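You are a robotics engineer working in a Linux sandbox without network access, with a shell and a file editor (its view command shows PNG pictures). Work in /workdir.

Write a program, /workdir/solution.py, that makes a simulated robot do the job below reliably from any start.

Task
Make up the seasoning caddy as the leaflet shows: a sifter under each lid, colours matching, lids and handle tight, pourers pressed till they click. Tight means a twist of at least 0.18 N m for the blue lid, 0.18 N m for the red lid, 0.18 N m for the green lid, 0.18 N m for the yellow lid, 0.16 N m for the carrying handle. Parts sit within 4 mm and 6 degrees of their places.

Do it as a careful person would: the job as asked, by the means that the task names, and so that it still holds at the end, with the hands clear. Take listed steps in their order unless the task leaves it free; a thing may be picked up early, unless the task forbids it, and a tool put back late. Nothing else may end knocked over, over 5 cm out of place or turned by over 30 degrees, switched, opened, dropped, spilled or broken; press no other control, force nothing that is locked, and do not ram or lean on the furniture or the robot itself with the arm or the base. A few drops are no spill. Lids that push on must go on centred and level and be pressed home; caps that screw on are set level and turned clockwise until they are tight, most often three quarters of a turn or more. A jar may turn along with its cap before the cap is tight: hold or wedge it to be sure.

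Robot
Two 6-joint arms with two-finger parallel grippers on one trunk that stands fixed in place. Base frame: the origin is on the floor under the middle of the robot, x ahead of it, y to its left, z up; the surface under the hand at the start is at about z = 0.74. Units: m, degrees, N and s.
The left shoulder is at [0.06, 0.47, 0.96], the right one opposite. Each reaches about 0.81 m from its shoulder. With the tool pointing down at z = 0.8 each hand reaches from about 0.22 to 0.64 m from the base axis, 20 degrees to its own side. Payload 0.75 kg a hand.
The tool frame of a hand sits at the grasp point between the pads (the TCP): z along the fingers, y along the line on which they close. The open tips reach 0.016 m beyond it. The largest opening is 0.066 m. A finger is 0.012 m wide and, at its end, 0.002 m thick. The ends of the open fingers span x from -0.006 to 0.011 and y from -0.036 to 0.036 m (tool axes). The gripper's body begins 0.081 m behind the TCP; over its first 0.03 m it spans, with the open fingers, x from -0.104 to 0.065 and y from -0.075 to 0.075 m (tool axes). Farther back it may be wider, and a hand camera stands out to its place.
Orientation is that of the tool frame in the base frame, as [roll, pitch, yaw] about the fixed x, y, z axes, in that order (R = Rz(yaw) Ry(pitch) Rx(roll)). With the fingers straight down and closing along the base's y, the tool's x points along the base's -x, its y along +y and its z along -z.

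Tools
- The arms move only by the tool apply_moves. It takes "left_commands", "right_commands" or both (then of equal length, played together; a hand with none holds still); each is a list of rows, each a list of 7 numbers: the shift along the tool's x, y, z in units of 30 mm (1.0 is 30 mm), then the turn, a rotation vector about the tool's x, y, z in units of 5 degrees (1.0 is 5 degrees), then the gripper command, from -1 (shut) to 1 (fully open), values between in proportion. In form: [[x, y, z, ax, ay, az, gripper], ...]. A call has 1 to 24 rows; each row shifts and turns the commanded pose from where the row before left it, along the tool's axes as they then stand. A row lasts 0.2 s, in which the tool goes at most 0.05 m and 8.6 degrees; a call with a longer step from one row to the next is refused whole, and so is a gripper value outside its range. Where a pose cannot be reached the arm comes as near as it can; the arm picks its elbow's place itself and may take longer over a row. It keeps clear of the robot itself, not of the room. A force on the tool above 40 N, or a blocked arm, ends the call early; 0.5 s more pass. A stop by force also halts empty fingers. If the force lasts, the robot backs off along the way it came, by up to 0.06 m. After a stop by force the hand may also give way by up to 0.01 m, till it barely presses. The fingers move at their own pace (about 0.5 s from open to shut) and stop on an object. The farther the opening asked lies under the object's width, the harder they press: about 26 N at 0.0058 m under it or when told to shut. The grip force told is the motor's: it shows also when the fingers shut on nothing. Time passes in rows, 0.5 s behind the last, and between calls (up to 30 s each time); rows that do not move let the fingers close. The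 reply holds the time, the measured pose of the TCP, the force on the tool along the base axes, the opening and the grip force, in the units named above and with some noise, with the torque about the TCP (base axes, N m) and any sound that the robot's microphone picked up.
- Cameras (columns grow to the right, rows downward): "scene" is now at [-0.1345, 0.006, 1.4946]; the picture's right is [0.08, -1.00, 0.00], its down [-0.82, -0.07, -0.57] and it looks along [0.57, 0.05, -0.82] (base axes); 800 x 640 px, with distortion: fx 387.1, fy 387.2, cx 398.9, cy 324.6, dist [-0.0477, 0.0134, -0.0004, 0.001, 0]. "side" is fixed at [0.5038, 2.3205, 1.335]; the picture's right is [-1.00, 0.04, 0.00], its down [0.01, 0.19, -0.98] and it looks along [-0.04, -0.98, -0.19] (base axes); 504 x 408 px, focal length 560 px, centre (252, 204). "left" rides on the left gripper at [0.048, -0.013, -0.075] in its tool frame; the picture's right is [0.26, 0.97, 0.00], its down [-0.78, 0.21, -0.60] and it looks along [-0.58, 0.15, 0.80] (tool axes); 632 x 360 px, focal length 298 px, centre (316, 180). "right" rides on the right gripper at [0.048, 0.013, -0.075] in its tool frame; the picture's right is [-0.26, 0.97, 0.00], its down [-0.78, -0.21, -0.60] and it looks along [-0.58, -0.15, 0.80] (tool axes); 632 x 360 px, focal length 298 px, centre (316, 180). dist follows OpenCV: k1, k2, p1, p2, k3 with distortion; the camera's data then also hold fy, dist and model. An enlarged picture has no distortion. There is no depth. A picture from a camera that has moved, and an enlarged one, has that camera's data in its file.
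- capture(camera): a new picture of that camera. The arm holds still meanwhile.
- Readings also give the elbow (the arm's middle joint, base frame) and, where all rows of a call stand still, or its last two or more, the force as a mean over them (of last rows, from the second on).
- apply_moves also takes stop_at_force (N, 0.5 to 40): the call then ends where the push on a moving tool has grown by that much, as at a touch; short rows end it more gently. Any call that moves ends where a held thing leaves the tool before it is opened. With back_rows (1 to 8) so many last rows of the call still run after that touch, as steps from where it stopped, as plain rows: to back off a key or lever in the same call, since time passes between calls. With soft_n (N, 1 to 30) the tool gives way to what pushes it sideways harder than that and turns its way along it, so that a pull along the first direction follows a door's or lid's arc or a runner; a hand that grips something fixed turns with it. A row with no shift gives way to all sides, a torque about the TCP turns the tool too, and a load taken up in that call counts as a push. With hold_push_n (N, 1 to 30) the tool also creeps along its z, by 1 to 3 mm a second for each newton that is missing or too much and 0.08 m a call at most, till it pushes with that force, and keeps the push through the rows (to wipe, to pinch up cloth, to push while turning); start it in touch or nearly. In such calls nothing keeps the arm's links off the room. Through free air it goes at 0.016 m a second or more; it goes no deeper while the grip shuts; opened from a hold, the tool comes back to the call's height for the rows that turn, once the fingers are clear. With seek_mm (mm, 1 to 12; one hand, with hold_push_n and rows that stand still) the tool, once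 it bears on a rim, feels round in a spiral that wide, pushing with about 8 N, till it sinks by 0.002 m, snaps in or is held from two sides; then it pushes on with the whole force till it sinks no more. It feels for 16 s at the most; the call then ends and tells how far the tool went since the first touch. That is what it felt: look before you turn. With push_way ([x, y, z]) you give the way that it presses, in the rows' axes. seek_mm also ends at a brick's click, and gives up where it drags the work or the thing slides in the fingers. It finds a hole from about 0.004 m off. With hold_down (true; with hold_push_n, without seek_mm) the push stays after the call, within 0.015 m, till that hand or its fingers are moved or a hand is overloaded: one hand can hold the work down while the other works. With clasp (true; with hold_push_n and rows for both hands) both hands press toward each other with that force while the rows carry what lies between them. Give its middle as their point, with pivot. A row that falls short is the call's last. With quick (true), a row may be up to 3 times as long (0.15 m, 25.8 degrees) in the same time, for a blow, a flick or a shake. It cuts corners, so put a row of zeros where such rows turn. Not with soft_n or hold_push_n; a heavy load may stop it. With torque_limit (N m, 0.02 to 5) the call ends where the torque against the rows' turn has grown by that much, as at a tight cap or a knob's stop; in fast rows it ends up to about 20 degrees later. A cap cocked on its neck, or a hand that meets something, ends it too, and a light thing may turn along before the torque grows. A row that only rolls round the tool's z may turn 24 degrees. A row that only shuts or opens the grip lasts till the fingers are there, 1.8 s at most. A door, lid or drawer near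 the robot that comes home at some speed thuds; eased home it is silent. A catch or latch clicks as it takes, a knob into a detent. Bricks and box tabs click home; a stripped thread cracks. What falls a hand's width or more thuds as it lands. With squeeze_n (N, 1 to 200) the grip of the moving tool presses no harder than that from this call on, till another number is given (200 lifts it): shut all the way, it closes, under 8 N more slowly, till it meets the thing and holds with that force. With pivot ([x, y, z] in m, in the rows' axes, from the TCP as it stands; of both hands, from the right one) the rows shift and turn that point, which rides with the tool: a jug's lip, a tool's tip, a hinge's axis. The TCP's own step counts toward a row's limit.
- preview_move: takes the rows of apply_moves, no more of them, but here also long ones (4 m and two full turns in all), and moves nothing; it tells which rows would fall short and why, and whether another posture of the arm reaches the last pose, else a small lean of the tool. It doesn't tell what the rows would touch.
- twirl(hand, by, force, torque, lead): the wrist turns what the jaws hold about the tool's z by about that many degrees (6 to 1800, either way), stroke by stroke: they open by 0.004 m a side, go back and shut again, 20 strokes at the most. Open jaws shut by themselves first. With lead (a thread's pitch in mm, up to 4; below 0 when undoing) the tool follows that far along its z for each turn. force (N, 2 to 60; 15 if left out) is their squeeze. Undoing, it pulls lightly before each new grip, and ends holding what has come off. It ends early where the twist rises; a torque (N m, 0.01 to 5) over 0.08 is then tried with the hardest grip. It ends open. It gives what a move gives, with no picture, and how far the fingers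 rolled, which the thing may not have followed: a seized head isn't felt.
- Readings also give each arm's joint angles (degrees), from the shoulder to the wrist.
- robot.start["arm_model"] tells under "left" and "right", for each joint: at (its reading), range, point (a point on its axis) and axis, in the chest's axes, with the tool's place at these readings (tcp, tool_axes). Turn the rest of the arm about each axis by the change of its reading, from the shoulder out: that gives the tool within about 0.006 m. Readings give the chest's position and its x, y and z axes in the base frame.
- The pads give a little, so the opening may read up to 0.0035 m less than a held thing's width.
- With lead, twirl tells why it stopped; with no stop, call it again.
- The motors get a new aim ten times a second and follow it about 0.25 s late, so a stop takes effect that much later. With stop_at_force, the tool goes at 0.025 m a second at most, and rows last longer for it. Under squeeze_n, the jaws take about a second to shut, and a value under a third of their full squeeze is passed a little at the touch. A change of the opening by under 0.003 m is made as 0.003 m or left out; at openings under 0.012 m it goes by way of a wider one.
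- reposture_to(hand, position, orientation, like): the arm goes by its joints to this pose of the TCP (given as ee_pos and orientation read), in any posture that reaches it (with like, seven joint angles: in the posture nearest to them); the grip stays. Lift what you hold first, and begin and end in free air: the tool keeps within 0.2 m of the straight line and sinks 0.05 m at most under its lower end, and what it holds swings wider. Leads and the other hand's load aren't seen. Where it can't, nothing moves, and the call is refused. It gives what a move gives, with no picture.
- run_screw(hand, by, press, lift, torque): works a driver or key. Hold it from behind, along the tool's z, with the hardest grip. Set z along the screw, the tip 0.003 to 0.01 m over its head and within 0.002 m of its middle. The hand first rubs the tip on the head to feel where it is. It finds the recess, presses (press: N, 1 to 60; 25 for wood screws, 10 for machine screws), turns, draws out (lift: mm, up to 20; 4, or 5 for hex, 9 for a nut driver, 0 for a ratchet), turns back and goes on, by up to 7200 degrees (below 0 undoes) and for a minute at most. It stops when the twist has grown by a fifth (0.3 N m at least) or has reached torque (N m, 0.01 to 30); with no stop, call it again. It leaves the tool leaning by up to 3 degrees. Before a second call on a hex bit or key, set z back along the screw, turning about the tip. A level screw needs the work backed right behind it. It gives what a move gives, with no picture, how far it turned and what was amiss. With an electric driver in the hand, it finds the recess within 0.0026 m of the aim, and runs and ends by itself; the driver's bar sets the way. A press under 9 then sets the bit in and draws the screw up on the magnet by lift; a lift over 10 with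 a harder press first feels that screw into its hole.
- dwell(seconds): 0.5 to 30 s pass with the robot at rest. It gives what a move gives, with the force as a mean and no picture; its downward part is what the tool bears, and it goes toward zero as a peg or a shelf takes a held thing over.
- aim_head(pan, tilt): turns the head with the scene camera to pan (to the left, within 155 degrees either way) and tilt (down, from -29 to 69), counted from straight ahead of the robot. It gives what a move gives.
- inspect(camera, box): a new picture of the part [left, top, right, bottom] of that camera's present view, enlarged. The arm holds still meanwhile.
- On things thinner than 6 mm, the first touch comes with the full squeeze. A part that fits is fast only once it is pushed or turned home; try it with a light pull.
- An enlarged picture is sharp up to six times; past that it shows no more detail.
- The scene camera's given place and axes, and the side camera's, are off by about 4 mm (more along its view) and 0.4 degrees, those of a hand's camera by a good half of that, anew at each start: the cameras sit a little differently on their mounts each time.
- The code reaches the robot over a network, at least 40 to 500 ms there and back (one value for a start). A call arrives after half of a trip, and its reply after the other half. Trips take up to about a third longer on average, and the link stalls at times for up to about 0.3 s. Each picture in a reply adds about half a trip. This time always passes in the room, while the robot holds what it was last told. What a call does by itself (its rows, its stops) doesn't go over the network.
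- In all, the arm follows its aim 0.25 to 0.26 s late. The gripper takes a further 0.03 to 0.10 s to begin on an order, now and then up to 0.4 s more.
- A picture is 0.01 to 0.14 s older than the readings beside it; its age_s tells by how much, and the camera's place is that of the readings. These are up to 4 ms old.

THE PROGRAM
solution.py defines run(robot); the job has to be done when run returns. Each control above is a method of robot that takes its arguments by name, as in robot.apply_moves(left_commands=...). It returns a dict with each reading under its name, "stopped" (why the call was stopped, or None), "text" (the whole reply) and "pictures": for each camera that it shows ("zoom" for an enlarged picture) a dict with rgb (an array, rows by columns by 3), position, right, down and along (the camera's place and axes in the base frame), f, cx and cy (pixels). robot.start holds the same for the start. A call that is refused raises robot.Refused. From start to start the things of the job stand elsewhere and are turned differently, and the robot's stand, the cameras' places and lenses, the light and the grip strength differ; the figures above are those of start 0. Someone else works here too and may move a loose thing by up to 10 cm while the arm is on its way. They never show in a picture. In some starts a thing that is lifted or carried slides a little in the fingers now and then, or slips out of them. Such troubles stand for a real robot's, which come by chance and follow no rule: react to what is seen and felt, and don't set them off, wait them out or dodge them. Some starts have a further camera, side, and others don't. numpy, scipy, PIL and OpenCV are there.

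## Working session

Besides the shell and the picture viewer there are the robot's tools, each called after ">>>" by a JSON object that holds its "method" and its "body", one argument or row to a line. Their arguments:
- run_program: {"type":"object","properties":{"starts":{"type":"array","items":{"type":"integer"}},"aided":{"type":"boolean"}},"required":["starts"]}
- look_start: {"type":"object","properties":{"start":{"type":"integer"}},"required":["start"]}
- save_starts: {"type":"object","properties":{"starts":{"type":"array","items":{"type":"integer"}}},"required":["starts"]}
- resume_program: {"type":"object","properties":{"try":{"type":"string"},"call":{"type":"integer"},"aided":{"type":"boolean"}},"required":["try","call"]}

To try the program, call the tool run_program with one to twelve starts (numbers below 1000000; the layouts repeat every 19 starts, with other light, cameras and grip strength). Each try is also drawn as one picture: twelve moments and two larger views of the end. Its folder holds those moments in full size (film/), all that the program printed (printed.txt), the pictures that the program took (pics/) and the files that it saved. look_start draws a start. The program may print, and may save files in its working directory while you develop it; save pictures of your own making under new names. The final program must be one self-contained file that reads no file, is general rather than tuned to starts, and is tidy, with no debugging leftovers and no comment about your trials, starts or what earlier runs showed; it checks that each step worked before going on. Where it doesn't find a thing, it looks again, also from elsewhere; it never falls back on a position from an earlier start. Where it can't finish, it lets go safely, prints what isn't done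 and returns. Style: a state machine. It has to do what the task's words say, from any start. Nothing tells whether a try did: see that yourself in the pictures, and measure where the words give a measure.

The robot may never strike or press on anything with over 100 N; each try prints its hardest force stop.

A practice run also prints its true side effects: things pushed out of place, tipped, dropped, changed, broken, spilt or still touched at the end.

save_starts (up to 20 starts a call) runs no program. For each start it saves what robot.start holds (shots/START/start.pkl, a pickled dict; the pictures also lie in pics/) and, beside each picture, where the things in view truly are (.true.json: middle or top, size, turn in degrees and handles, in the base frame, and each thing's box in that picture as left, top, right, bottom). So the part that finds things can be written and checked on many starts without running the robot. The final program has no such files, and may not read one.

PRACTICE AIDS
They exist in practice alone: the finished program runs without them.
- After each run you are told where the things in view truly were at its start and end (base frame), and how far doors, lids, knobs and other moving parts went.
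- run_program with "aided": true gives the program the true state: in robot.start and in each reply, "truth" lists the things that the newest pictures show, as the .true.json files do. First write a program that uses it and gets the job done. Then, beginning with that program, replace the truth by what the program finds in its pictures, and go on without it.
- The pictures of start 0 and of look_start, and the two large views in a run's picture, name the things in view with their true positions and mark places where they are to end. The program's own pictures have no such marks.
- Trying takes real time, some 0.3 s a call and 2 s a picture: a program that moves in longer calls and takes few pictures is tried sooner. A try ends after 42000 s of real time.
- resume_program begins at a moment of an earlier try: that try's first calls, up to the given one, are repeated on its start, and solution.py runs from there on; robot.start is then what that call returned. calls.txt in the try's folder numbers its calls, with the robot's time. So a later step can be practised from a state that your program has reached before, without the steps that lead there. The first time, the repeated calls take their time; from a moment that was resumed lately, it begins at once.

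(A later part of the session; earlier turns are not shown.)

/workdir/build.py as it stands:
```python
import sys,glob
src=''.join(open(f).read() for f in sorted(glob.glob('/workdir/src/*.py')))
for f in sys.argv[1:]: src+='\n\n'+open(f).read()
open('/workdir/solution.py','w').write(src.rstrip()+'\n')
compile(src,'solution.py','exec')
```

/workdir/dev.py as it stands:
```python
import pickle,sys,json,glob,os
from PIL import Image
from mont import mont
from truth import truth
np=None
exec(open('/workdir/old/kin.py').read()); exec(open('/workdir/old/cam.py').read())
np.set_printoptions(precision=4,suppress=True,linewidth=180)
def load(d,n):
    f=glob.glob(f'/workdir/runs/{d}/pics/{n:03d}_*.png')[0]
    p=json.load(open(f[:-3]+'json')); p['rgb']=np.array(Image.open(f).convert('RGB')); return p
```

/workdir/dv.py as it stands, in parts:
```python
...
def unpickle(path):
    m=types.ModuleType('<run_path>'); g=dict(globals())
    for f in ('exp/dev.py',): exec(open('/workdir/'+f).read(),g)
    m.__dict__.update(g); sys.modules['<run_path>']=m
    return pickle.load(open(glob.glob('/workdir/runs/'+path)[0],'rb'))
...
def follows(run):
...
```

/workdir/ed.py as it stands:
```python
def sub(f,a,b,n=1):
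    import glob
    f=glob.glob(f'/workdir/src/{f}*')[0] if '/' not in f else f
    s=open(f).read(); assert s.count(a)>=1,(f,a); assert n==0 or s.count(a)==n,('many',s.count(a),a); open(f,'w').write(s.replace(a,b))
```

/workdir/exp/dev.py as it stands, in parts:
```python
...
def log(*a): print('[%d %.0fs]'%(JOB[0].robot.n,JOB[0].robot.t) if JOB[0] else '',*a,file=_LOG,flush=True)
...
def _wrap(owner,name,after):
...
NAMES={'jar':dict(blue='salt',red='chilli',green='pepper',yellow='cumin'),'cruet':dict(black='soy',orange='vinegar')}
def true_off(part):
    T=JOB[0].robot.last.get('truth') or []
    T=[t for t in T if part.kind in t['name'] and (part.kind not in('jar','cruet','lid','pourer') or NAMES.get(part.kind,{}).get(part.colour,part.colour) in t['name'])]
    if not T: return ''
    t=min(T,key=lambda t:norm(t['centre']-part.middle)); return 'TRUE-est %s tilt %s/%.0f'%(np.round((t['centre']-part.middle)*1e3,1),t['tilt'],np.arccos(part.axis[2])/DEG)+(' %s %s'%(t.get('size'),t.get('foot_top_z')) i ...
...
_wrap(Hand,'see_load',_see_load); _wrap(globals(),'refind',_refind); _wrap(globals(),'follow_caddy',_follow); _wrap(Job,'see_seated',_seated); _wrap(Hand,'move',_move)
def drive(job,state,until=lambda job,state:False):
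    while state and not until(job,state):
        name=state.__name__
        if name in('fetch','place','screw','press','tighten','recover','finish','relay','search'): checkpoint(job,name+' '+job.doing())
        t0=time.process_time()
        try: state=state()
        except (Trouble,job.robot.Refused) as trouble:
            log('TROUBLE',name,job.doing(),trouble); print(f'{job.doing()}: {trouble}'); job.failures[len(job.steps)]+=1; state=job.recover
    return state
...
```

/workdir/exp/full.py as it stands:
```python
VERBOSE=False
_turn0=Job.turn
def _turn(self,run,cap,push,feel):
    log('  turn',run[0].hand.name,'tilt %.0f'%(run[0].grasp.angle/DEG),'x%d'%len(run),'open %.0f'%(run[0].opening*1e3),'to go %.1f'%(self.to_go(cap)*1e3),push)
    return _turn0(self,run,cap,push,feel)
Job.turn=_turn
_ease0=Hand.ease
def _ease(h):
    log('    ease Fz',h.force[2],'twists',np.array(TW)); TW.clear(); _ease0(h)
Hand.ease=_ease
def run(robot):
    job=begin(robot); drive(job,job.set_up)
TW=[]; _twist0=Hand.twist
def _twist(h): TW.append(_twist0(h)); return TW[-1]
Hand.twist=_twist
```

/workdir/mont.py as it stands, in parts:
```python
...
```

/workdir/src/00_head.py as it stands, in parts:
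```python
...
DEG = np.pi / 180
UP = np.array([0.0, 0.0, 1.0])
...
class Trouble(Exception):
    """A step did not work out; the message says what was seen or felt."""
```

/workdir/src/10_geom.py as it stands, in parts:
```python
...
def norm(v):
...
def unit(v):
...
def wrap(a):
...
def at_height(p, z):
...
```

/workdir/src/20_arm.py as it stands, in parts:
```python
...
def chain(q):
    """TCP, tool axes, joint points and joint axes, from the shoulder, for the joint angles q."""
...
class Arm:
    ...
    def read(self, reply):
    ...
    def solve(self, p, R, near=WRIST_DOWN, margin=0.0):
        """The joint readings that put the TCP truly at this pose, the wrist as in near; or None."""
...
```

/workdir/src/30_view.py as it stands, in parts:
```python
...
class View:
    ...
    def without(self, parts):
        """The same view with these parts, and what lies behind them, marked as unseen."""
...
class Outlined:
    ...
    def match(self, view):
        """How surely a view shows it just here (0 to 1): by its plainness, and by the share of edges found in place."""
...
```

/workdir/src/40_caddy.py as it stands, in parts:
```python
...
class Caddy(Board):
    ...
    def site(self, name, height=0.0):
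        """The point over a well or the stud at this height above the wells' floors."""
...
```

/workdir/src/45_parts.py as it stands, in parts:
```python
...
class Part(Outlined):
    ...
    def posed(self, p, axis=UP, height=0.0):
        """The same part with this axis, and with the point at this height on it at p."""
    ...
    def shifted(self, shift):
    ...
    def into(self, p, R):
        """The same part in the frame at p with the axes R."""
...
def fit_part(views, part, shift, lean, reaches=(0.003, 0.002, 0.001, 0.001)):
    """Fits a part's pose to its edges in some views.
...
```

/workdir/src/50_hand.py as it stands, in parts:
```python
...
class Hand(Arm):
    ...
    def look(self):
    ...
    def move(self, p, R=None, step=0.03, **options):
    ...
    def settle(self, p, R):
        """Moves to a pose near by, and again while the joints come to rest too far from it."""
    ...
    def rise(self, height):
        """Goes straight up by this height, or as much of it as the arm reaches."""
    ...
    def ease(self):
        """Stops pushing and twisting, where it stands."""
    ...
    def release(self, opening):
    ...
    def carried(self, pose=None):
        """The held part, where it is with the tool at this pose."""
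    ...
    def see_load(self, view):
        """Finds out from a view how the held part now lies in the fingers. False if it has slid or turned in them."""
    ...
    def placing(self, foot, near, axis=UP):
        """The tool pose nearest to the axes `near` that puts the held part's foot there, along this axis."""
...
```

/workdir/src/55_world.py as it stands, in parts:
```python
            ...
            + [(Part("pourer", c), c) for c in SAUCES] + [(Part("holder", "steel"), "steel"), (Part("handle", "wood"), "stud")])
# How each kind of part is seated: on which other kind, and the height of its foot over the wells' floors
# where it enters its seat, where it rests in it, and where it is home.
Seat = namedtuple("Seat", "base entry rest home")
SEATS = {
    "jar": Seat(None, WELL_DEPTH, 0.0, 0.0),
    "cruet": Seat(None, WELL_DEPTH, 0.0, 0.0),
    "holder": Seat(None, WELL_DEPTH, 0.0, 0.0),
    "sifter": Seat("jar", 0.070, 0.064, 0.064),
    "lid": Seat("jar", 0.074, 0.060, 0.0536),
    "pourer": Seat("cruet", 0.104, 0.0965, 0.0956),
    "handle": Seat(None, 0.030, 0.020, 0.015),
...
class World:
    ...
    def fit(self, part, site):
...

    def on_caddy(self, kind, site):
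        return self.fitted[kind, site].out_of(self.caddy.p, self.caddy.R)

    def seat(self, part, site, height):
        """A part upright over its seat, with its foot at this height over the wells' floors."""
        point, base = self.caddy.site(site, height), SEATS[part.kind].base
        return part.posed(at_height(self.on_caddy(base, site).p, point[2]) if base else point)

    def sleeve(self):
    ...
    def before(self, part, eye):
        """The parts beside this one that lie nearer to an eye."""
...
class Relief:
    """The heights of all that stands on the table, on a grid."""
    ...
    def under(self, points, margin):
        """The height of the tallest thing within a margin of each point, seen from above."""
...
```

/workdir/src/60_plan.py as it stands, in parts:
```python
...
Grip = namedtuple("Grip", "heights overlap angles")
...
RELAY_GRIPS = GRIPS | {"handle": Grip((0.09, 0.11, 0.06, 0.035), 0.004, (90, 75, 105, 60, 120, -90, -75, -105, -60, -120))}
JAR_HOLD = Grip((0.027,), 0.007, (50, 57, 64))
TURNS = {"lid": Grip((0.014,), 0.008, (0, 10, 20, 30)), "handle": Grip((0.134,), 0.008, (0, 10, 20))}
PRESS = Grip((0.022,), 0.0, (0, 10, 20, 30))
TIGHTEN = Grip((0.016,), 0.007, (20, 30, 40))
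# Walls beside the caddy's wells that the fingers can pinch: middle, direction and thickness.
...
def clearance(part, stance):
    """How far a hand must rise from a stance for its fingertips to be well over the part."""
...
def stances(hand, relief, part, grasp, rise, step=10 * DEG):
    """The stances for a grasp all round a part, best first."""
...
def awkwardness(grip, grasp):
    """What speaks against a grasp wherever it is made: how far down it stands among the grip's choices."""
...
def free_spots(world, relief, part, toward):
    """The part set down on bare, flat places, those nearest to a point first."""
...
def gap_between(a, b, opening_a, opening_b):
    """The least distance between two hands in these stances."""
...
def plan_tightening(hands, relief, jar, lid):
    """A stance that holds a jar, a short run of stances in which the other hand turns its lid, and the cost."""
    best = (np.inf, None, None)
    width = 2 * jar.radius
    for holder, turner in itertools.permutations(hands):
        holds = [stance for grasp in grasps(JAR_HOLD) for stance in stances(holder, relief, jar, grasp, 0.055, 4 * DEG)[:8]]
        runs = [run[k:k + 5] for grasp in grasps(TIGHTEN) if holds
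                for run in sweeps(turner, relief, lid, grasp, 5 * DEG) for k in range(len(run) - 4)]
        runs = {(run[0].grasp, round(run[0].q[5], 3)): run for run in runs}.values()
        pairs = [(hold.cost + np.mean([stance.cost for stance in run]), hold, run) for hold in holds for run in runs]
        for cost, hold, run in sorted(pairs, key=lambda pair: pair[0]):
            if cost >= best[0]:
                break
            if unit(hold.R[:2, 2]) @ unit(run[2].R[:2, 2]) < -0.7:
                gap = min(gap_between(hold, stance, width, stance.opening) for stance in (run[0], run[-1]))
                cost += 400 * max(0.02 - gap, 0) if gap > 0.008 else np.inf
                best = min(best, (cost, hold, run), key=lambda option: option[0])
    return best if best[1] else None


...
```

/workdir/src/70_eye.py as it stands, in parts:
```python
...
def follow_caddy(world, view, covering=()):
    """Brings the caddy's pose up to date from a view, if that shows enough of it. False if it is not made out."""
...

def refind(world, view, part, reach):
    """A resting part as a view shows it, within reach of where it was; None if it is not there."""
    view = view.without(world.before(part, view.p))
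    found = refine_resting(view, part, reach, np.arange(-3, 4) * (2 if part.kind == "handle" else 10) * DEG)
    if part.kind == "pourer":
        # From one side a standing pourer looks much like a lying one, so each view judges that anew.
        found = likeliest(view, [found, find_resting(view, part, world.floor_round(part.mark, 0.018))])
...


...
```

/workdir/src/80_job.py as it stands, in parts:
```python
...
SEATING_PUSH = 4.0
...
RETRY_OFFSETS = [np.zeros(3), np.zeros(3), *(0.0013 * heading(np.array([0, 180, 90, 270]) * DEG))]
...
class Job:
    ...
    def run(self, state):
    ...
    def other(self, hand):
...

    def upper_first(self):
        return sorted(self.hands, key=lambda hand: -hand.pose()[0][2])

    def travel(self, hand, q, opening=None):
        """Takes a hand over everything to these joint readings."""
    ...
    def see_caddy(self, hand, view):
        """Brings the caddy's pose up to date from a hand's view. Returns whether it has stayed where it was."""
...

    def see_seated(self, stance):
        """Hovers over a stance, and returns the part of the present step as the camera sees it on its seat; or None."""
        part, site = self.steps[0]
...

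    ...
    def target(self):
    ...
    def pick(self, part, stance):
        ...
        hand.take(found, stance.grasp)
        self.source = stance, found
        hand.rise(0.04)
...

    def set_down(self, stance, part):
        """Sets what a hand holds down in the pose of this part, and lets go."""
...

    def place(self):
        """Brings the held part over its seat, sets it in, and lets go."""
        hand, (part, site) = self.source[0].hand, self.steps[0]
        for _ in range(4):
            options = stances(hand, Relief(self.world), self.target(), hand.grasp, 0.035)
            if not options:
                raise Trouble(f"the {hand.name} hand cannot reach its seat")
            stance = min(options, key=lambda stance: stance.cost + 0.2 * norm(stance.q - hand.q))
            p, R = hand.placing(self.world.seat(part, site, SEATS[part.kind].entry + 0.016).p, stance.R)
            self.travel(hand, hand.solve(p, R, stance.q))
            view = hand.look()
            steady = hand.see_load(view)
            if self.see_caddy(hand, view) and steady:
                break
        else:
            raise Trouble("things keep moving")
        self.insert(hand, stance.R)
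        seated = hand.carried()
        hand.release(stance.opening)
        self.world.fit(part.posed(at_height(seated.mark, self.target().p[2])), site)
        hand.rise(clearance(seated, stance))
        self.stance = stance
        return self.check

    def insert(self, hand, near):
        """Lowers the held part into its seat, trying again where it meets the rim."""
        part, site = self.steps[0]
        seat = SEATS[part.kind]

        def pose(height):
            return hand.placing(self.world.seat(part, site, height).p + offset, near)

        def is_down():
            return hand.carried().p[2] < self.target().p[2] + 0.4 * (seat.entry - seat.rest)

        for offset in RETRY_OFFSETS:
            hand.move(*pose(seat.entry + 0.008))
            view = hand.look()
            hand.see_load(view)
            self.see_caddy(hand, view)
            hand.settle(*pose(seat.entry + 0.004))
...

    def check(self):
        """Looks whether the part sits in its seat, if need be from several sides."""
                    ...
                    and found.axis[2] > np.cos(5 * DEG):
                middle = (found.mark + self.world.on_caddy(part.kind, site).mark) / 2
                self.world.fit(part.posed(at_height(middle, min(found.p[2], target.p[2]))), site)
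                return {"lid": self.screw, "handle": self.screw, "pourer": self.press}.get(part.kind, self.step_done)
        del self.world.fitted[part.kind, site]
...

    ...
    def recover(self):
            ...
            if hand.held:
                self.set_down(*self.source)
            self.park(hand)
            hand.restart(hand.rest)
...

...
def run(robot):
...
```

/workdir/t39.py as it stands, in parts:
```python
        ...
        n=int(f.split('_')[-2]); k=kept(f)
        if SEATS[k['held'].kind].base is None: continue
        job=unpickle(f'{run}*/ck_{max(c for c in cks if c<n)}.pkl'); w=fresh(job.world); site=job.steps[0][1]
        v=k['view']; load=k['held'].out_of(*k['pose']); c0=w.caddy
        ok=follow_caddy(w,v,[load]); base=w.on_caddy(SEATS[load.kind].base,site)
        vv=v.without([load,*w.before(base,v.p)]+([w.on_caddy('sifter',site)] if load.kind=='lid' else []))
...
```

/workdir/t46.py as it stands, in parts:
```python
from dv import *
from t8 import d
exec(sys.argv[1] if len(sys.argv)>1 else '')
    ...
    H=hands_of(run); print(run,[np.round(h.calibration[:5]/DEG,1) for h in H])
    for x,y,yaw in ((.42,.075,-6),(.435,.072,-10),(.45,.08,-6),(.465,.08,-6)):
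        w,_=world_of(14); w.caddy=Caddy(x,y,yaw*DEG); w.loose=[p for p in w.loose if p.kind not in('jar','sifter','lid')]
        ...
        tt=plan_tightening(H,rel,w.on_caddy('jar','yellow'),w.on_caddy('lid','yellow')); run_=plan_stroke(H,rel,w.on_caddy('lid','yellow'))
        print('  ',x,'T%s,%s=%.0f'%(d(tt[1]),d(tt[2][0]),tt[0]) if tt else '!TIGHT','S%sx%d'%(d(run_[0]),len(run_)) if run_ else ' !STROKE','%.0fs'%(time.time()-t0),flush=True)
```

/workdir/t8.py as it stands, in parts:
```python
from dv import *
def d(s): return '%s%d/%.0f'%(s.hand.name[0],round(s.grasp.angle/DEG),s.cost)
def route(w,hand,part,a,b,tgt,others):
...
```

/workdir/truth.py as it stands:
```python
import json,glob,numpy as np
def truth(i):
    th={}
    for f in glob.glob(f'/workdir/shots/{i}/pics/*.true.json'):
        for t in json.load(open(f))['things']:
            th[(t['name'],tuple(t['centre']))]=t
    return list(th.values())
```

```bash
cd /workdir && python3 - <<'E'
from ed import sub
sub('60','JAR_HOLD = Grip((0.027,), 0.007, (50, 57, 64))','JAR_HOLD = Grip((0.027, 0.024), 0.007, (50, 57, 64))')
sub('60','TIGHTEN = Grip((0.016,), 0.007, (20, 30, 40))','TIGHTEN = Grip((0.016, 0.018), 0.007, (20, 30, 40, 50))')
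sub('60','''        pairs = [(hold.cost + np.mean([stance.cost for stance in run]), hold, run) for hold in holds for run in runs]
''','''        pairs = [(hold.cost + awkwardness(JAR_HOLD, hold.grasp) + awkwardness(TIGHTEN, run[0].grasp)
                  + np.mean([stance.cost for stance in run]), hold, run) for hold in holds for run in runs]
''')
sub('60','if gap > 0.008 else np.inf','if gap > 0.007 else np.inf')
s=open('t8.py').read().replace("def d(s): return '%s%d/%.0f'%(s.hand.name[0],round(s.grasp.angle/DEG),s.cost)","def d(s): return '%s%d/%.0f'%(s.hand.name[0],round(s.grasp.angle/DEG),s.cost)+('h%.0f'%(s.grasp.height*1e3) if HH else '')\nHH=False")
open('t8.py','w').write(s)
s=open('t46.py').read().replace("from t8 import d","import t8; from t8 import d; t8.HH=True").replace("(.42,.075,-6),","(.39,.08,-7),(.42,.075,-6),").replace("d(tt[2][0]),tt[0]) if tt","d(tt[2][0]),tt[0])+' gap %.0f'%(1e3*min(gap_between(tt[1],s,.046,s.opening) for s in tt[2])) if tt")
open('t46.py','w').write(s)
E
python3 t46.py
```

```text
045_start52 [array([-0.2, -0.2, -2.6, -0.1,  2. ]), array([-0.3,  0.1, -0.1, -0.1,  1.2])]
   0.39 Tr64/1h24,l20/1h16=5 gap 14 Sl30/0h14x18 5s
   0.42 Tr64/1h24,l50/1h16=6 gap 15 Sl30/1h14x14 2s
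   0.435 Tr64/1h24,l50/4h16=7 gap 15 Sl30/0h14x11 1s
   0.45 Tr64/2h27,l50/4h16=10 gap 8 Sl30/0h14x10 1s
   0.465 Tr64/9h27,l40/3h18=18 gap 7 Sl30/1h14x8 1s
045_start50 [array([ 0.1,  0.7, -4.5, -0.6,  0.4]), array([-0.1, -0.2, -2.8, -0.5,  0.3])]
   0.39 Tr64/1h24,l20/1h16=5 gap 14 Sl30/0h14x18 5s
   0.42 Tr64/1h24,l50/1h16=6 gap 15 Sl30/1h14x14 2s
   0.435 Tr64/1h24,l50/4h16=7 gap 15 Sl30/0h14x11 2s
   0.45 Tr64/2h27,l50/4h16=10 gap 8 Sl30/0h14x10 1s
   0.465 Tr64/9h27,l40/3h18=18 gap 7 Sl30/1h14x8 1s
045_start66 [array([ 0.5, -0.2, -0.1,  0.7,  0.8]), array([ 0.1, -0.3, -1.5, -2. , -0.3])]
   0.39 Tr64/1h24,l20/1h16=5 gap 14 Sl30/1h14x19 5s
   0.42 Tr64/1h27,l40/1h16=6 gap 13 Sl30/0h14x15 2s
   0.435 Tr64/1h27,l50/4h16=8 gap 12 Sl30/1h14x12 1s
   0.45 Tr64/5h24,l40/3h18=13 gap 10 Sl30/1h14x12 1s
   0.465 !TIGHT Sl30/1h14x9 0s
045_start61 [array([-0.6,  0.3, -0.8,  1. ,  1.9]), array([ 0.3,  0.4, -0.7,  0.9, -2.1])]
   0.39 Tr64/1h24,l20/1h16=5 gap 15 Sl30/1h14x19 7s
   0.42 Tr64/1h27,l30/1h18=6 gap 14 Sl30/1h14x15 3s
   0.435 Tr64/1h24,l50/4h16=7 gap 15 Sl30/1h14x12 2s
   0.45 Tr64/1h24,l40/3h18=9 gap 13 Sl30/0h14x11 1s
   0.465 Tr64/2h24,l30/0h18=10 gap 6 Sl30/0h14x8 1s
044_start39 [array([-0. ,  0. ,  1.4, -2.4, -2.4]), array([ 0.1, -0. , -1.5, -0.9, -1.3])]
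   0.39 Tr64/1h24,l20/1h16=6 gap 14 Sl30/0h14x17 4s
   0.42 Tr64/1h27,l40/3h16=6 gap 13 Sl30/0h14x13 2s
   0.435 Tr64/1h24,l40/1h18=9 gap 13 Sl30/1h14x10 1s
   0.45 Tr64/3h24,l30/0h18=12 gap 6 Sl30/1h14x9 1s
   0.465 Tr64/9h24,l40/0h18=19 gap 7 Sl30/1h14x6 0s
```

```bash
cd /workdir && python3 - <<'E'
from ed import sub
sub('60','''for stance in (run[0], run[-1]))
                cost += 400 * max(0.02 - gap, 0) if gap > 0.007 else np.inf''','''for stance in run[::2])
                cost += 400 * max(0.015 - gap, 0) if gap > 0.0065 else np.inf''')
sub('55','''    def on_caddy(self, kind, site):''','''    def align(self, part, site):
        """Brings all parts at a site in line with one of them as it was seen."""
        for kind in [kind for kind, at in self.fitted if at == site]:
            self.fit(self.on_caddy(kind, site).shifted((part.p - self.on_caddy(part.kind, site).p) * [1, 1, 0]
                                                       if kind != part.kind else 0 * UP), site)
        self.fit(part.posed(at_height(part.p, self.on_caddy(part.kind, site).p[2])), site)

    def on_caddy(self, kind, site):''')
E
grep -n "align" -A6 src/55_world.py | head -20
```

```text
52:    def align(self, part, site):
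53-        """Brings all parts at a site in line with one of them as it was seen."""
54-        for kind in [kind for kind, at in self.fitted if at == site]:
55-            self.fit(self.on_caddy(kind, site).shifted((part.p - self.on_caddy(part.kind, site).p) * [1, 1, 0]
56-                                                       if kind != part.kind else 0 * UP), site)
57-        self.fit(part.posed(at_height(part.p, self.on_caddy(part.kind, site).p[2])), site)
58-
```

```bash
cd /workdir && cat > t48.py <<'E'
from dv import *
for run in ('045_start52','045_start50','045_start66','045_start61','044_start39'):
    F=follows(run); out=[]
    for a,b,c in zip(F,F[1:],F[2:]):
        if b['held'] and not b['free'] and a['free'] and len(b['qs'])>1:
            e=(chain(b['q'])[0]-chain(b['qs'][-1])[0])*1e3; e0=(chain(a['q'])[0]-chain(a['qs'][-1])[0])*1e3
            s='%s%d %.1f(%.1f,%.1f)'%(b['held'][:2],b['n'],e[2],norm(e0[:2]),norm(e[:2]))
            if np.any(c['force']): s+='>%.1f'%((chain(c['q'])[0]-chain(c['qs'][-1])[0])[2]*1e3)
            out.append(s)
    print(run,' '.join(out))
E
python3 t48.py
```

```text
045_start52 ja98 2.3(0.4,0.5) ja124 16.6(0.6,7.3)>16.2 ja133 16.8(0.4,6.1)>16.8 ja139 3.1(0.1,2.0) ja162 15.4(0.3,4.9)>15.5 ja168 16.2(0.7,5.3)>16.2 ja174 16.8(0.1,4.9)>16.8 ja180 3.2(0.5,1.5) ja204 16.1(0.6,2.4)>16.1 ja212 15.8(0.5,4.1)>15.9 ja220 15.2(0.6,4.2)>2.9 si249 1.2(0.4,2.0) si274 1.3(1.0,0.5) si299 1.9(0.7,0.9) si325 5.7(0.6,1.5)>1.5 li351 2.4(0.2,0.7) li458 2.4(0.4,1.5) li564 2.5(0.4,0.4) li705 2.7(0.3,0.6) cr918 0.8(0.4,0.3) cr942 0.6(0.3,0.2) po966 1.3(0.4,1.0) po1007 1.6(0.2,0.3) ho1042 2.0(0.4,0.5) ha1069 1.6(0.7,0.5)
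045_start50 ja99 2.6(0.5,1.3) ja122 2.3(0.6,0.3) ja145 3.0(0.5,0.5) ja168 2.9(0.5,0.8) si195 1.6(0.6,1.8) si219 1.8(0.1,0.2) si247 1.3(0.7,0.4) si272 1.1(0.5,1.1) li296 2.5(0.6,1.1) li402 3.0(0.3,0.4) li522 15.2(0.5,4.2)>14.8 li530 4.3(0.3,1.2) li651 2.0(0.3,0.5) cr806 0.4(0.4,0.4) cr829 1.3(0.3,0.7) po852 1.1(0.2,0.8) po899 1.3(0.7,0.4) ho938 2.1(0.6,0.4) ha983 2.3(0.2,1.1)
045_start66 ja96 3.4(0.5,0.3) ja119 3.8(0.6,0.9) ja143 3.7(0.3,1.1) ja166 3.2(0.6,0.7) si193 1.4(0.8,1.2) si221 -0.6(0.5,0.5) si248 1.3(0.9,0.7) si272 1.3(0.4,0.1) li296 2.3(0.5,0.3) li406 2.0(0.8,0.3) li536 2.6(0.7,0.3) li655 2.1(0.3,0.5) cr804 2.7(0.5,1.0) cr831 1.6(0.5,0.5) po859 1.5(0.6,0.2) po903 1.1(0.1,0.5) ho940 2.3(0.6,1.3) ha965 1.9(0.4,1.3)
045_start61 ja85 4.4(0.7,1.1) ja108 3.5(0.4,1.3) ja134 2.9(0.3,1.2) ja159 3.9(0.2,0.3) si184 2.5(1.0,1.5) si213 2.7(0.6,2.3) si236 2.5(0.6,0.8) si261 5.0(0.3,1.7)>1.2 li287 15.2(0.6,6.5)>12.7 li294 14.0(0.7,3.3)>13.7 li302 14.0(0.3,4.6)>13.2
044_start39 ja86 4.4(0.5,0.3)>4.3 ja110 4.0(0.5,0.4) ja134 4.3(0.3,0.8) ja169 3.3(0.4,0.5) si192 6.2(0.5,0.6)>1.5 si218 1.4(0.2,0.6) si241 1.5(0.5,0.2) si267 0.9(0.6,0.5) li292 2.5(0.6,0.8) li411 11.4(0.5,3.4)>4.3 li531 2.0(0.2,0.4) li638 12.5(0.1,3.9)>1.0 cr769 4.2(0.7,1.0) cr791 0.6(0.2,0.3) po817 2.4(0.4,1.5) po856 2.7(0.7,0.8) ho895 2.7(0.5,0.3) ha920 11.4(0.4,1.5)>11.2 ha927 2.7(0.2,0.6)
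```

```bash
cd /workdir && python3 - <<'E'
from ed import sub
import re
s=open('src/55_world.py').read()
a=s.index("    def align(self"); b=s.index("    def on_caddy(self")
s=s[:a]+s[b:]
s=s.replace('''    def seat(self, part, site, height):''','''    def stack(self, site):
        """The parts at a site, from the lowest up."""
        return [self.on_caddy(kind, at) for kind, at in self.fitted if at == site]

    def align(self, site, point):
        """Notes that the parts at a site stand on the upright line through a point."""
        for part in self.stack(site):
            self.fit(part.posed(at_height(point, part.p[2])), site)

    def seat(self, part, site, height):''')
s=s.replace('''        point, base = self.caddy.site(site, height), SEATS[part.kind].base
        return part.posed(at_height(self.on_caddy(base, site).p, point[2]) if base else point)
''','''        point, under = self.caddy.site(site, height), [other for other in self.stack(site) if other.kind != part.kind]
        return part.posed(at_height(under[0].p, point[2]) if under else point)
''')
s=s.replace('''# How each kind of part is seated: on which other kind, and the height of its foot over the wells' floors
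# where it enters its seat, where it rests in it, and where it is home.
Seat = namedtuple("Seat", "base entry rest home")''','''# The height of a part's foot over the wells' floors where it enters its seat, where it rests in it, and where it is home.
Seat = namedtuple("Seat", "entry rest home")''')
s=s.replace('Seat(None, ','Seat(').replace('Seat("jar", ','Seat(').replace('Seat("cruet", ','Seat(')
open('src/55_world.py','w').write(s)

sub('70','''def refind(world''','''def follow_stack(world, view, site):
    """Brings the place of the parts at a site up to date, as far as a view shows one of them."""
    for k in range(len(world.stack(site))):
        part, *above = world.stack(site)[k:]
        clear = view.without([*above, *world.before(part, view.p)])
        found = fit_part([clear], part, np.diag([0.001, 0.001, 0.0005]), np.zeros((3, 3)))[0]
        if found.match(clear) > 0.45:
            world.align(site, found.p)


def refind(world''')

s=open('src/80_job.py').read()
a=s.index("    def place(self):"); b=s.index("    def check(self):")
s=s[:a]+'''    def place(self):
        """Sets the held part into its seat and lets go. Where it meets the rim, it is lifted and tried again."""
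        hand, (part, site) = self.carrier(), self.steps[0]
        for offset in RETRY_OFFSETS:
            stance = self.line_up(hand)
            if self.insert(hand, stance.R, offset):
                break
        else:
            raise Trouble("it does not go into its seat")
        seated = hand.carried()
        hand.release(stance.opening)
        self.world.fit(part.posed(at_height(seated.mark, self.target().p[2])), site)
        hand.rise(clearance(seated, stance))
        self.stance = stance
        return self.check

    def over_seat(self, hand, near, height, offset=0):
        """The tool pose nearest to the axes `near` that holds the part upright at this height in or over its seat."""
        return hand.placing(self.world.seat(*self.steps[0], height).p + offset, near)

    def line_up(self, hand):
        """Holds the part just over its seat, and returns the stance in which to lower it."""
        entry = SEATS[hand.held.kind].entry
        for _ in range(5):
            options = stances(hand, Relief(self.world), self.target(), hand.grasp, 0.035)
            if not options:
                raise Trouble(f"the {hand.name} hand cannot reach its seat")
            stance = min(options, key=lambda stance: stance.cost + 0.2 * norm(stance.q - hand.q))
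            self.travel(hand, hand.solve(*self.over_seat(hand, stance.R, entry + 0.016), stance.q))
            if self.see_work(hand):
                hand.move(*self.over_seat(hand, stance.R, entry + 0.008))
                if self.see_work(hand):
                    return stance
        raise Trouble("things keep moving")

    def insert(self, hand, near, offset):
        """Lowers the held part into its seat. If it does not go in, lifts it again and returns False."""
        seat = SEATS[hand.held.kind]

        def pose(height):
            return self.over_seat(hand, near, height, offset)

        def is_down():
            part = hand.carried()
            return part.p[2] < self.target().p[2] + 0.4 * (seat.entry - seat.rest) and part.axis[2] > np.cos(8 * DEG)

        hand.settle(*pose(seat.entry + 0.004))
        above = pose(seat.entry + 0.014)
        hand.move(*pose(seat.rest - 0.002), step=0.005, free=False)
        if not is_down():
            hand.move(*pose(seat.rest - 0.002), force=-SEATING_PUSH * UP, free=False)
            hand.ease()
        hand.see_load(hand.look())
        if is_down():
            return True
        hand.move(*above, free=False)
        return False

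'''+s[b:]
s=s.replace('''    def see_seated(self, stance):''','''    def see_work(self, hand):
        """Looks at the part in a hand and at its seat. Returns whether both have stayed where they were."""
        view = hand.look()
        steady = [hand.see_load(view), self.see_caddy(hand, view)]
        follow_stack(self.world, view.without([hand.carried()]), self.steps[0][1])
        return all(steady)

    def see_seated(self, stance):''')
s=s.replace('''    def upper_first(self):''','''    def carrier(self):
        return next(hand for hand in self.hands if hand.held)

    def upper_first(self):''')
s=s.replace('''                middle = (found.mark + self.world.on_caddy(part.kind, site).mark) / 2
                self.world.fit(part.posed(at_height(middle, min(found.p[2], target.p[2]))), site)
''','''                self.world.fit(part.posed(at_height(found.p, min(found.p[2], target.p[2]))), site)
                self.world.align(site, found.mark)
''')
s=s.replace("self.source = stance, found","self.source = found")
s=s.replace('''                self.set_down(*self.source)
''','''                self.put_away(hand)
''')
s=s.replace('''    def place(self):''','''    def put_away(self, hand):
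        """Sets what a hand holds down on a bare spot near by, or else where it came from."""
        relief = Relief(self.world)
        spots = itertools.islice(free_spots(self.world, relief, hand.held, (hand.pose()[0] + self.source.p) / 2), 40)
        options = [(stance, spot) for spot in [*spots, self.source] for stance in stances(hand, relief, spot, hand.grasp, 0.035)[:1]]
        if not options:
            raise Trouble(f"the {hand.name} hand finds no place for the {hand.held}")
        self.set_down(*min(options, key=lambda option: option[0].cost))

    def place(self):''')
open('src/80_job.py','w').write(s)
E
grep -n "\.base\|source" src/*.py; python3 build.py
```

```text
src/80_job.py:26:        self.source = self.stance = self.seen_near = None
src/80_job.py:239:        self.source = found
src/80_job.py:255:        spots = itertools.islice(free_spots(self.world, relief, hand.held, (hand.pose()[0] + self.source.p) / 2), 40)
src/80_job.py:256:        options = [(stance, spot) for spot in [*spots, self.source] for stance in stances(hand, relief, spot, hand.grasp, 0.035)[:1]]
```

```bash
cd /workdir && python3 - <<'E'
s=open('exp/dev.py').read()
s=s.replace("T=[t for t in T if part.kind in t['name'] and (part.kind not in('jar','cruet','lid','pourer') or NAMES.get(part.kind,{}).get(part.colour,part.colour) in t['name'])]","T=[t for t in T if part.kind in t['name'] and norm(t['centre']-part.middle)<.04]")
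s=s.replace("def drive(job,state","""def _work(r,job,h,pre):
    site=job.steps[0][1]; st=job.world.stack(site)
    if pre is True: return st[0].into(job.world.caddy.p,job.world.caddy.R).p if st else 0
    T=job.robot.last.get('truth') or []; w=job.world; load=h.held and h.carried()
    near=lambda p:[np.array(t['centre']) for t in T if p.kind in t['name'] and norm(t['centre']-p.middle)<.03]
    msg='stack moved %s'%np.round((st[0].into(w.caddy.p,w.caddy.R).p-pre)[:2]*1e3,1) if st else ''
    cad=[t for t in T if 'caddy' in t['name'] and 'handle' not in t['name']]
    if load and near(load):
        if st and near(st[0]): base=near(st[0])[0]-st[0].middle
        elif cad and not st:
            yaw=w.caddy.yaw+wrap(2*(cad[0]['yaw']*DEG-w.caddy.yaw))/2; base=Caddy(*cad[0]['centre'][:2],yaw).site(site)-w.caddy.site(site)
        else: base=None
        if base is not None:
            e=(near(load)[0]-load.middle-base)*1e3; R=h.pose()[1]; y=unit(R[:,1]*[1,1,0]); msg+=' REL %s %s %.1f %.1f'%(load.kind,h.name[0],e@np.cross(y,UP),e@y)
    if msg: log('     ',msg)
_wrap(Job,'see_work',_work)
def drive(job,state""")
open('exp/dev.py','w').write(s)
E
grep -h -m3 -i "caddy" runs/045_start61/printed.txt | head; python3 - <<'E'
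import json,glob
t=json.load(open(glob.glob('/workdir/shots/0/pics/*scene.true.json')[0]))
for k,v in t.items():
    if isinstance(v,list):
        for x in v: print({k:v for k,v in x.items() if k in('name','size','centre','yaw')})
E
python3 build.py exp/dev.py exp/full.py
```

```text
{'name': 'bamboo caddy', 'centre': [0.448, -0.01, 0.761], 'size': [0.3, 0.15, 0.042], 'yaw': -170.0}
{'name': 'salt jar', 'centre': [0.466, 0.286, 0.779], 'size': [0.046, 0.046, 0.07], 'yaw': 54.0}
{'name': 'sifter', 'centre': [0.468, -0.296, 0.749], 'size': [0.038, 0.038, 0.01], 'yaw': -125.0}
{'name': 'chilli jar', 'centre': [0.309, 0.276, 0.775], 'size': [0.046, 0.046, 0.07], 'yaw': -66.0}
{'name': 'sifter', 'centre': [0.37, -0.37, 0.749], 'size': [0.038, 0.038, 0.01], 'yaw': 69.0}
{'name': 'pepper jar', 'centre': [0.398, 0.29, 0.779], 'size': [0.046, 0.046, 0.07], 'yaw': -90.0}
{'name': 'sifter', 'centre': [0.372, -0.442, 0.749], 'size': [0.038, 0.038, 0.01], 'yaw': 88.0}
{'name': 'cumin jar', 'centre': [0.488, 0.375, 0.779], 'size': [0.046, 0.046, 0.07], 'yaw': -90.0}
{'name': 'sifter', 'centre': [0.328, -0.295, 0.745], 'size': [0.038, 0.038, 0.01], 'yaw': 90.0}
{'name': 'soy cruet', 'centre': [0.555, 0.277, 0.796], 'size': [0.044, 0.044, 0.104], 'yaw': 126.0}
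{'name': 'vinegar cruet', 'centre': [0.561, 0.371, 0.796], 'size': [0.044, 0.044, 0.104], 'yaw': -94.0}
{'name': 'toothpick holder', 'centre': [0.555, 0.214, 0.774], 'size': [0.03, 0.03, 0.061], 'yaw': -81.0}
{'name': 'blue lid', 'centre': [0.592, -0.358, 0.755], 'size': [0.047, 0.047, 0.023], 'yaw': -87.0}
{'name': 'red lid', 'centre': [0.573, -0.435, 0.755], 'size': [0.047, 0.047, 0.023], 'yaw': -90.0}
{'name': 'green lid', 'centre': [0.488, -0.435, 0.755], 'size': [0.047, 0.047, 0.023], 'yaw': -90.0}
{'name': 'yellow lid', 'centre': [0.515, -0.372, 0.755], 'size': [0.047, 0.047, 0.023], 'yaw': 86.0}
```

```bash
cd /workdir && python3 - <<'E'
s=open('t39.py').read()
a=s.index("        ok=follow_caddy"); b=s.index("        seat=[l")
s=s[:a]+"        ok=follow_caddy(w,v,[load]); b0=w.stack(site)[0]; follow_stack(w,v.without([load]),site); b1=w.stack(site)[0]\n"+s[b:]
a=s.index("        print(run"); s=s[:a]+"        if norm(b1.p-b0.p)>0: print(run[-2:],n,load,'ang %.0f'%(k['grasp'].angle/DEG),np.round((b1.p-b0.p)[:2]*1e3,1),'seated',s)\n"
s=s.replace("SEATS[k['held'].kind].base is None","k['held'].kind not in('sifter','lid','pourer')")
open('t39.py','w').write(s)
E
python3 t39.py 045_start61,045_start50,045_start52; head -30 t30.py; cat t34.py
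```

```text
61 206 sifter ang 10 [ 1.5 -0.8] seated  2.27 -0.36 -0.05
61 208 sifter ang 10 [ 1.3 -0.9] seated  2.27 -0.36 -0.05
61 232 sifter ang 10 [ 0.7 -0.2] seated -0.36 -0.13  0.39
61 234 sifter ang 10 [ 0.8 -0.2] seated -0.36 -0.13  0.39
61 255 sifter ang 20 [ 0.9 -0.5] seated  0.9   0.21 -0.03
61 298 blue lid ang 0 [ 0.9 -1.6] seated 
61 306 blue lid ang 0 [-0.3 -3.5] seated 
50 189 sifter ang 10 [ 0.7 -1.2] seated -0.56 -1.2  -0.19
50 191 sifter ang 10 [ 0.3 -0.9] seated -0.56 -1.2  -0.19
50 215 sifter ang 10 [ 0.3 -0.2] seated  0.18 -0.92 -0.  
50 217 sifter ang 10 [ 0.3 -0.1] seated  0.18 -0.92 -0.  
50 241 sifter ang 20 [ 0.7 -0.2] seated -0.64 -1.23 -0.15
50 243 sifter ang 20 [ 0.1 -0.9] seated -0.64 -1.23 -0.15
50 270 sifter ang 40 [ 0.4 -1. ] seated  0.32 -0.73 -0.68
50 291 blue lid ang 10 [0.1 0.1] seated -0.21 -0.87  1.03
50 293 blue lid ang 10 [ 0.5 -1.6] seated -0.21 -0.87  1.03
50 398 red lid ang 20 [ 0.3 -1. ] seated  0.65 -0.15  0.87
50 400 red lid ang 20 [ 0.8 -1.1] seated  0.65 -0.15  0.87
50 518 green lid ang 30 [ 0.3 -1.3] seated -0.07  0.16  0.4 
50 520 green lid ang 30 [ 0.3 -1.1] seated -0.07  0.16  0.4 
50 526 green lid ang 30 [ 0.4 -1.4] seated -0.07  0.16  0.4 
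50 647 yellow lid ang 40 [-0.8 -0.7] seated 0.73 0.83 0.01
50 649 yellow lid ang 40 [-0.3 -0.3] seated 0.73 0.83 0.01
52 243 sifter ang 10 [0.6 0.7] seated  0.87  0.31 -0.03
52 245 sifter ang 10 [0.6 0.7] seated  0.87  0.31 -0.03
52 268 sifter ang 10 [1.1 0.3] seated  0.61  0.72 -0.35
52 270 sifter ang 10 [1.1 0.3] seated  0.61  0.72 -0.35
52 347 blue lid ang 10 [ 1.  -0.1] seated -0.23 -0.07  0.54
52 349 blue lid ang 10 [ 0.7 -0.3] seated -0.23 -0.07  0.54
52 453 red lid ang 10 [0.9 0.4] seated 0.31 1.05 1.21
52 455 red lid ang 10 [1.1 0.3] seated 0.31 1.05 1.21
52 559 green lid ang 20 [0.8 0.1] seated 0.29 1.03 0.9 
52 561 green lid ang 20 [0.6 0.2] seated 0.29 1.03 0.9 
52 701 yellow lid ang 30 [-0.3  0.9] seated  0.85 -0.59  0.91
52 703 yellow lid ang 30 [-0.6  0.6] seated  0.85 -0.59  0.91
from dv import *
for i in eval(sys.argv[1]):
    vs,cad,T,sh=views_of(i); w,hs=world_of(i); old=w.loose; w.loose=[]; e=Eye(None); t0=time.time()
    e.beside=lambda y: vs['left' if y>cad.p[1] else 'right']; e.middle=lambda y: vs['middle']
    e.survey(w,SIDES); s=''; low={}
    for p in w.loose:
        o=min([o for o in old if (o.kind,o.colour)==(p.kind,p.colour)],key=lambda o:norm(o.middle-p.middle))
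        d=norm(o.middle-p.middle)*1e3; a=angle_between(o.axis,p.axis)/DEG
        v=vs['left' if p.p[1]>cad.p[1] else 'right']; pl=p.match(v.without(w.before(p,v.p))); low[p.kind]=min(low.get(p.kind,1),pl)
        if (d>2 or a>6) and p.kind!="pourer": s+=' %s %.0fmm %.0fdeg %.2f;'%(p,d,a,pl)
    t1=time.time()-t0; pickle.dump([(p.kind,p.colour,p.p,p.axis) for p in w.loose],open("tmp/loose%d.pkl"%i,"wb"))
    # false matches: with everything hidden, look for each kind again
    fp={}
    for k in ('left','right','middle'):
        v=vs[k].without(w.loose); v.hide(cad.place(box(*zip(-Caddy.HALF, Caddy.HALF), (TABLE - TOP, 0), 1)), 2); v.hide(w.leaflet.edges(v.p)[0][0],3); v.hide(np.vstack([w.edge.place(box((0, 0), (-1, 1), (0, 0), 0.1)),box((0, PLATE_FRONT), (-1, 1), (TABLE, PLATE_TOP), 0.1)]), 2)
        c=w.trays[k].p if k!='middle' else np.array([.47,cad.p[1]]); fl=w.floor(level_grid(c[:2]-.25,c[:2]+.25,TABLE,.003).reshape(-1,3)); fl=fl[cad.outside(fl)>.005]
        for o in w.loose: fl=fl[~o.holds(fl+.008*UP,BULK[o.kind],.008)]
        for p in [Part('sifter','white'),Part('holder','steel'),Part('pourer','black'),Part('cruet','black'),Part('handle','wood'),Part('lid','green')]:
            f=find_resting(v,p,fl); fp[p.kind]=max(fp.get(p.kind,0),f.match(v) if f else 0)
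    print(i,'missing',[str(m) for m in w.missing],s,'| low',' '.join('%s %.2f'%(k[:2],x) for k,x in low.items()),'| false',' '.join('%s %.2f'%(k[:2],x) for k,x in fp.items()),'%.0fs'%t1,flush=True)
from dv import *
out=pickle.load(open('tmp/worlds.pkl','rb')); ims=[]
for i in range(19):
    out[i]['loose']=pickle.load(open('tmp/loose%d.pkl'%i,'rb')); vs,cad,T,sh=views_of(i); v=vs['left']
    for q in [Part(*p) for p in out[i]['loose'] if p[0]=='pourer']:
        im=overlay(v,q,size=160,reach=2,half=int(v.scale(q.p)*.028)); cv2.putText(im,'%d %.2f tip %.0f'%(i,q.match(v),np.arcsin(q.axis[2])/DEG),(2,12),0,.42,(255,255,0),1); ims.append(im)
pickle.dump(out,open('tmp/worlds.pkl','wb')); sheet(ims,cols=10)
```

```bash
cd /workdir && (OMP_NUM_THREADS=1 python3 t30.py "range(10)" > tmp/r1.txt & OMP_NUM_THREADS=1 python3 t30.py "range(10,19)" > tmp/r2.txt; wait); cut -c1-200 tmp/r1.txt tmp/r2.txt; cp -r src old/src_046; python3 build.py exp/dev.py exp/full.py
```

```text
0 missing []  black cruet 3mm 0deg 0.80; orange cruet 2mm 0deg 0.73; | low ja 0.73 cr 0.73 po 0.82 ho 0.83 si 0.86 li 0.83 ha 0.81 | false si 0.62 ho 0.52 po 0.58 cr 0.40 ha 0.00 li 0.00 11s
1 missing []  black cruet 3mm 0deg 0.81; orange cruet 3mm 0deg 0.76; | low ja 0.76 cr 0.76 po 0.79 ho 0.79 si 0.88 li 0.82 ha 0.76 | false si 0.59 ho 0.52 po 0.57 cr 0.26 ha 0.00 li 0.00 13s
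2 missing []  black cruet 3mm 0deg 0.82; orange cruet 2mm 0deg 0.72; | low ja 0.77 cr 0.72 po 0.83 ho 0.77 si 0.90 li 0.84 ha 0.79 | false si 0.56 ho 0.60 po 0.65 cr 0.29 ha 0.00 li 0.00 11s
3 missing []  black cruet 3mm 0deg 0.74; orange cruet 3mm 0deg 0.78; | low ja 0.64 cr 0.74 po 0.72 ho 0.86 si 0.79 li 0.83 ha 0.84 | false si 0.54 ho 0.46 po 0.59 cr 0.32 ha 0.00 li 0.00 11s
4 missing []  black cruet 3mm 0deg 0.81; orange cruet 2mm 0deg 0.76; | low ja 0.68 cr 0.76 po 0.78 ho 0.80 si 0.82 li 0.82 ha 0.91 | false si 0.54 ho 0.49 po 0.55 cr 0.47 ha 0.00 li 0.00 11s
5 missing []  black cruet 3mm 0deg 0.77; orange cruet 2mm 0deg 0.70; | low ja 0.75 cr 0.70 po 0.84 ho 0.78 si 0.89 li 0.83 ha 0.61 | false si 0.60 ho 0.51 po 0.58 cr 0.43 ha 0.00 li 0.00 10s
6 missing []  black cruet 3mm 0deg 0.83; orange cruet 2mm 0deg 0.68; | low ja 0.74 cr 0.68 po 0.81 ho 0.81 si 0.90 li 0.82 ha 0.73 | false si 0.58 ho 0.45 po 0.58 cr 0.36 ha 0.00 li 0.00 13s
7 missing []  black cruet 3mm 0deg 0.78; orange cruet 3mm 0deg 0.75; | low ja 0.76 cr 0.75 po 0.83 ho 0.70 si 0.88 li 0.85 ha 0.72 | false si 0.56 ho 0.49 po 0.63 cr 0.50 ha 0.00 li 0.00 12s
8 missing []  black cruet 3mm 0deg 0.84; orange cruet 3mm 0deg 0.80; | low ja 0.74 cr 0.80 po 0.82 ho 0.74 si 0.86 li 0.79 ha 0.89 | false si 0.59 ho 0.52 po 0.58 cr 0.37 ha 0.00 li 0.00 12s
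9 missing []  black cruet 3mm 0deg 0.78; orange cruet 3mm 0deg 0.79; | low ja 0.74 cr 0.78 po 0.83 ho 0.82 si 0.86 li 0.83 ha 0.80 | false si 0.59 ho 0.47 po 0.58 cr 0.38 ha 0.00 li 0.00 11s
10 missing []  black cruet 3mm 0deg 0.84; orange cruet 3mm 0deg 0.76; | low ja 0.78 cr 0.76 po 0.81 ho 0.80 si 0.87 li 0.82 ha 0.76 | false si 0.58 ho 0.51 po 0.61 cr 0.36 ha 0.00 li 0.00 11s
11 missing []  black cruet 3mm 0deg 0.81; orange cruet 3mm 0deg 0.76; | low ja 0.76 cr 0.76 po 0.84 ho 0.79 si 0.90 li 0.83 ha 0.86 | false si 0.57 ho 0.56 po 0.59 cr 0.29 ha 0.00 li 0.00 14s
12 missing []  black cruet 3mm 0deg 0.83; orange cruet 3mm 0deg 0.77; | low ja 0.75 cr 0.77 po 0.78 ho 0.72 si 0.88 li 0.76 ha 0.83 | false si 0.53 ho 0.40 po 0.58 cr 0.39 ha 0.00 li 0.00 10s
13 missing []  black cruet 3mm 0deg 0.81; orange cruet 3mm 0deg 0.75; | low ja 0.76 cr 0.75 po 0.79 ho 0.85 si 0.87 li 0.82 ha 0.77 | false si 0.55 ho 0.54 po 0.56 cr 0.27 ha 0.00 li 0.00 11s
14 missing []  black cruet 3mm 0deg 0.81; orange cruet 2mm 0deg 0.67; | low ja 0.75 cr 0.67 po 0.73 ho 0.81 si 0.89 li 0.82 ha 0.89 | false si 0.49 ho 0.40 po 0.57 cr 0.40 ha 0.00 li 0.00 11s
15 missing []  black cruet 3mm 0deg 0.84; orange cruet 3mm 0deg 0.77; | low ja 0.68 cr 0.77 po 0.67 ho 0.87 si 0.87 li 0.81 ha 0.72 | false si 0.54 ho 0.47 po 0.63 cr 0.36 ha 0.00 li 0.00 11s
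16 missing []  black cruet 3mm 0deg 0.83; orange cruet 3mm 0deg 0.78; | low ja 0.76 cr 0.78 po 0.84 ho 0.74 si 0.88 li 0.84 ha 0.80 | false si 0.60 ho 0.43 po 0.60 cr 0.37 ha 0.00 li 0.00 12s
17 missing []  black cruet 3mm 0deg 0.80; orange cruet 3mm 0deg 0.79; | low ja 0.73 cr 0.79 po 0.74 ho 0.83 si 0.83 li 0.84 ha 0.75 | false si 0.61 ho 0.48 po 0.54 cr 0.39 ha 0.00 li 0.00 12s
18 missing []  black cruet 3mm 0deg 0.77; orange cruet 3mm 0deg 0.78; | low ja 0.76 cr 0.77 po 0.76 ho 0.83 si 0.88 li 0.80 ha 0.83 | false si 0.54 ho 0.55 po 0.55 cr 0.41 ha 0.00 li 0.00 12s
```

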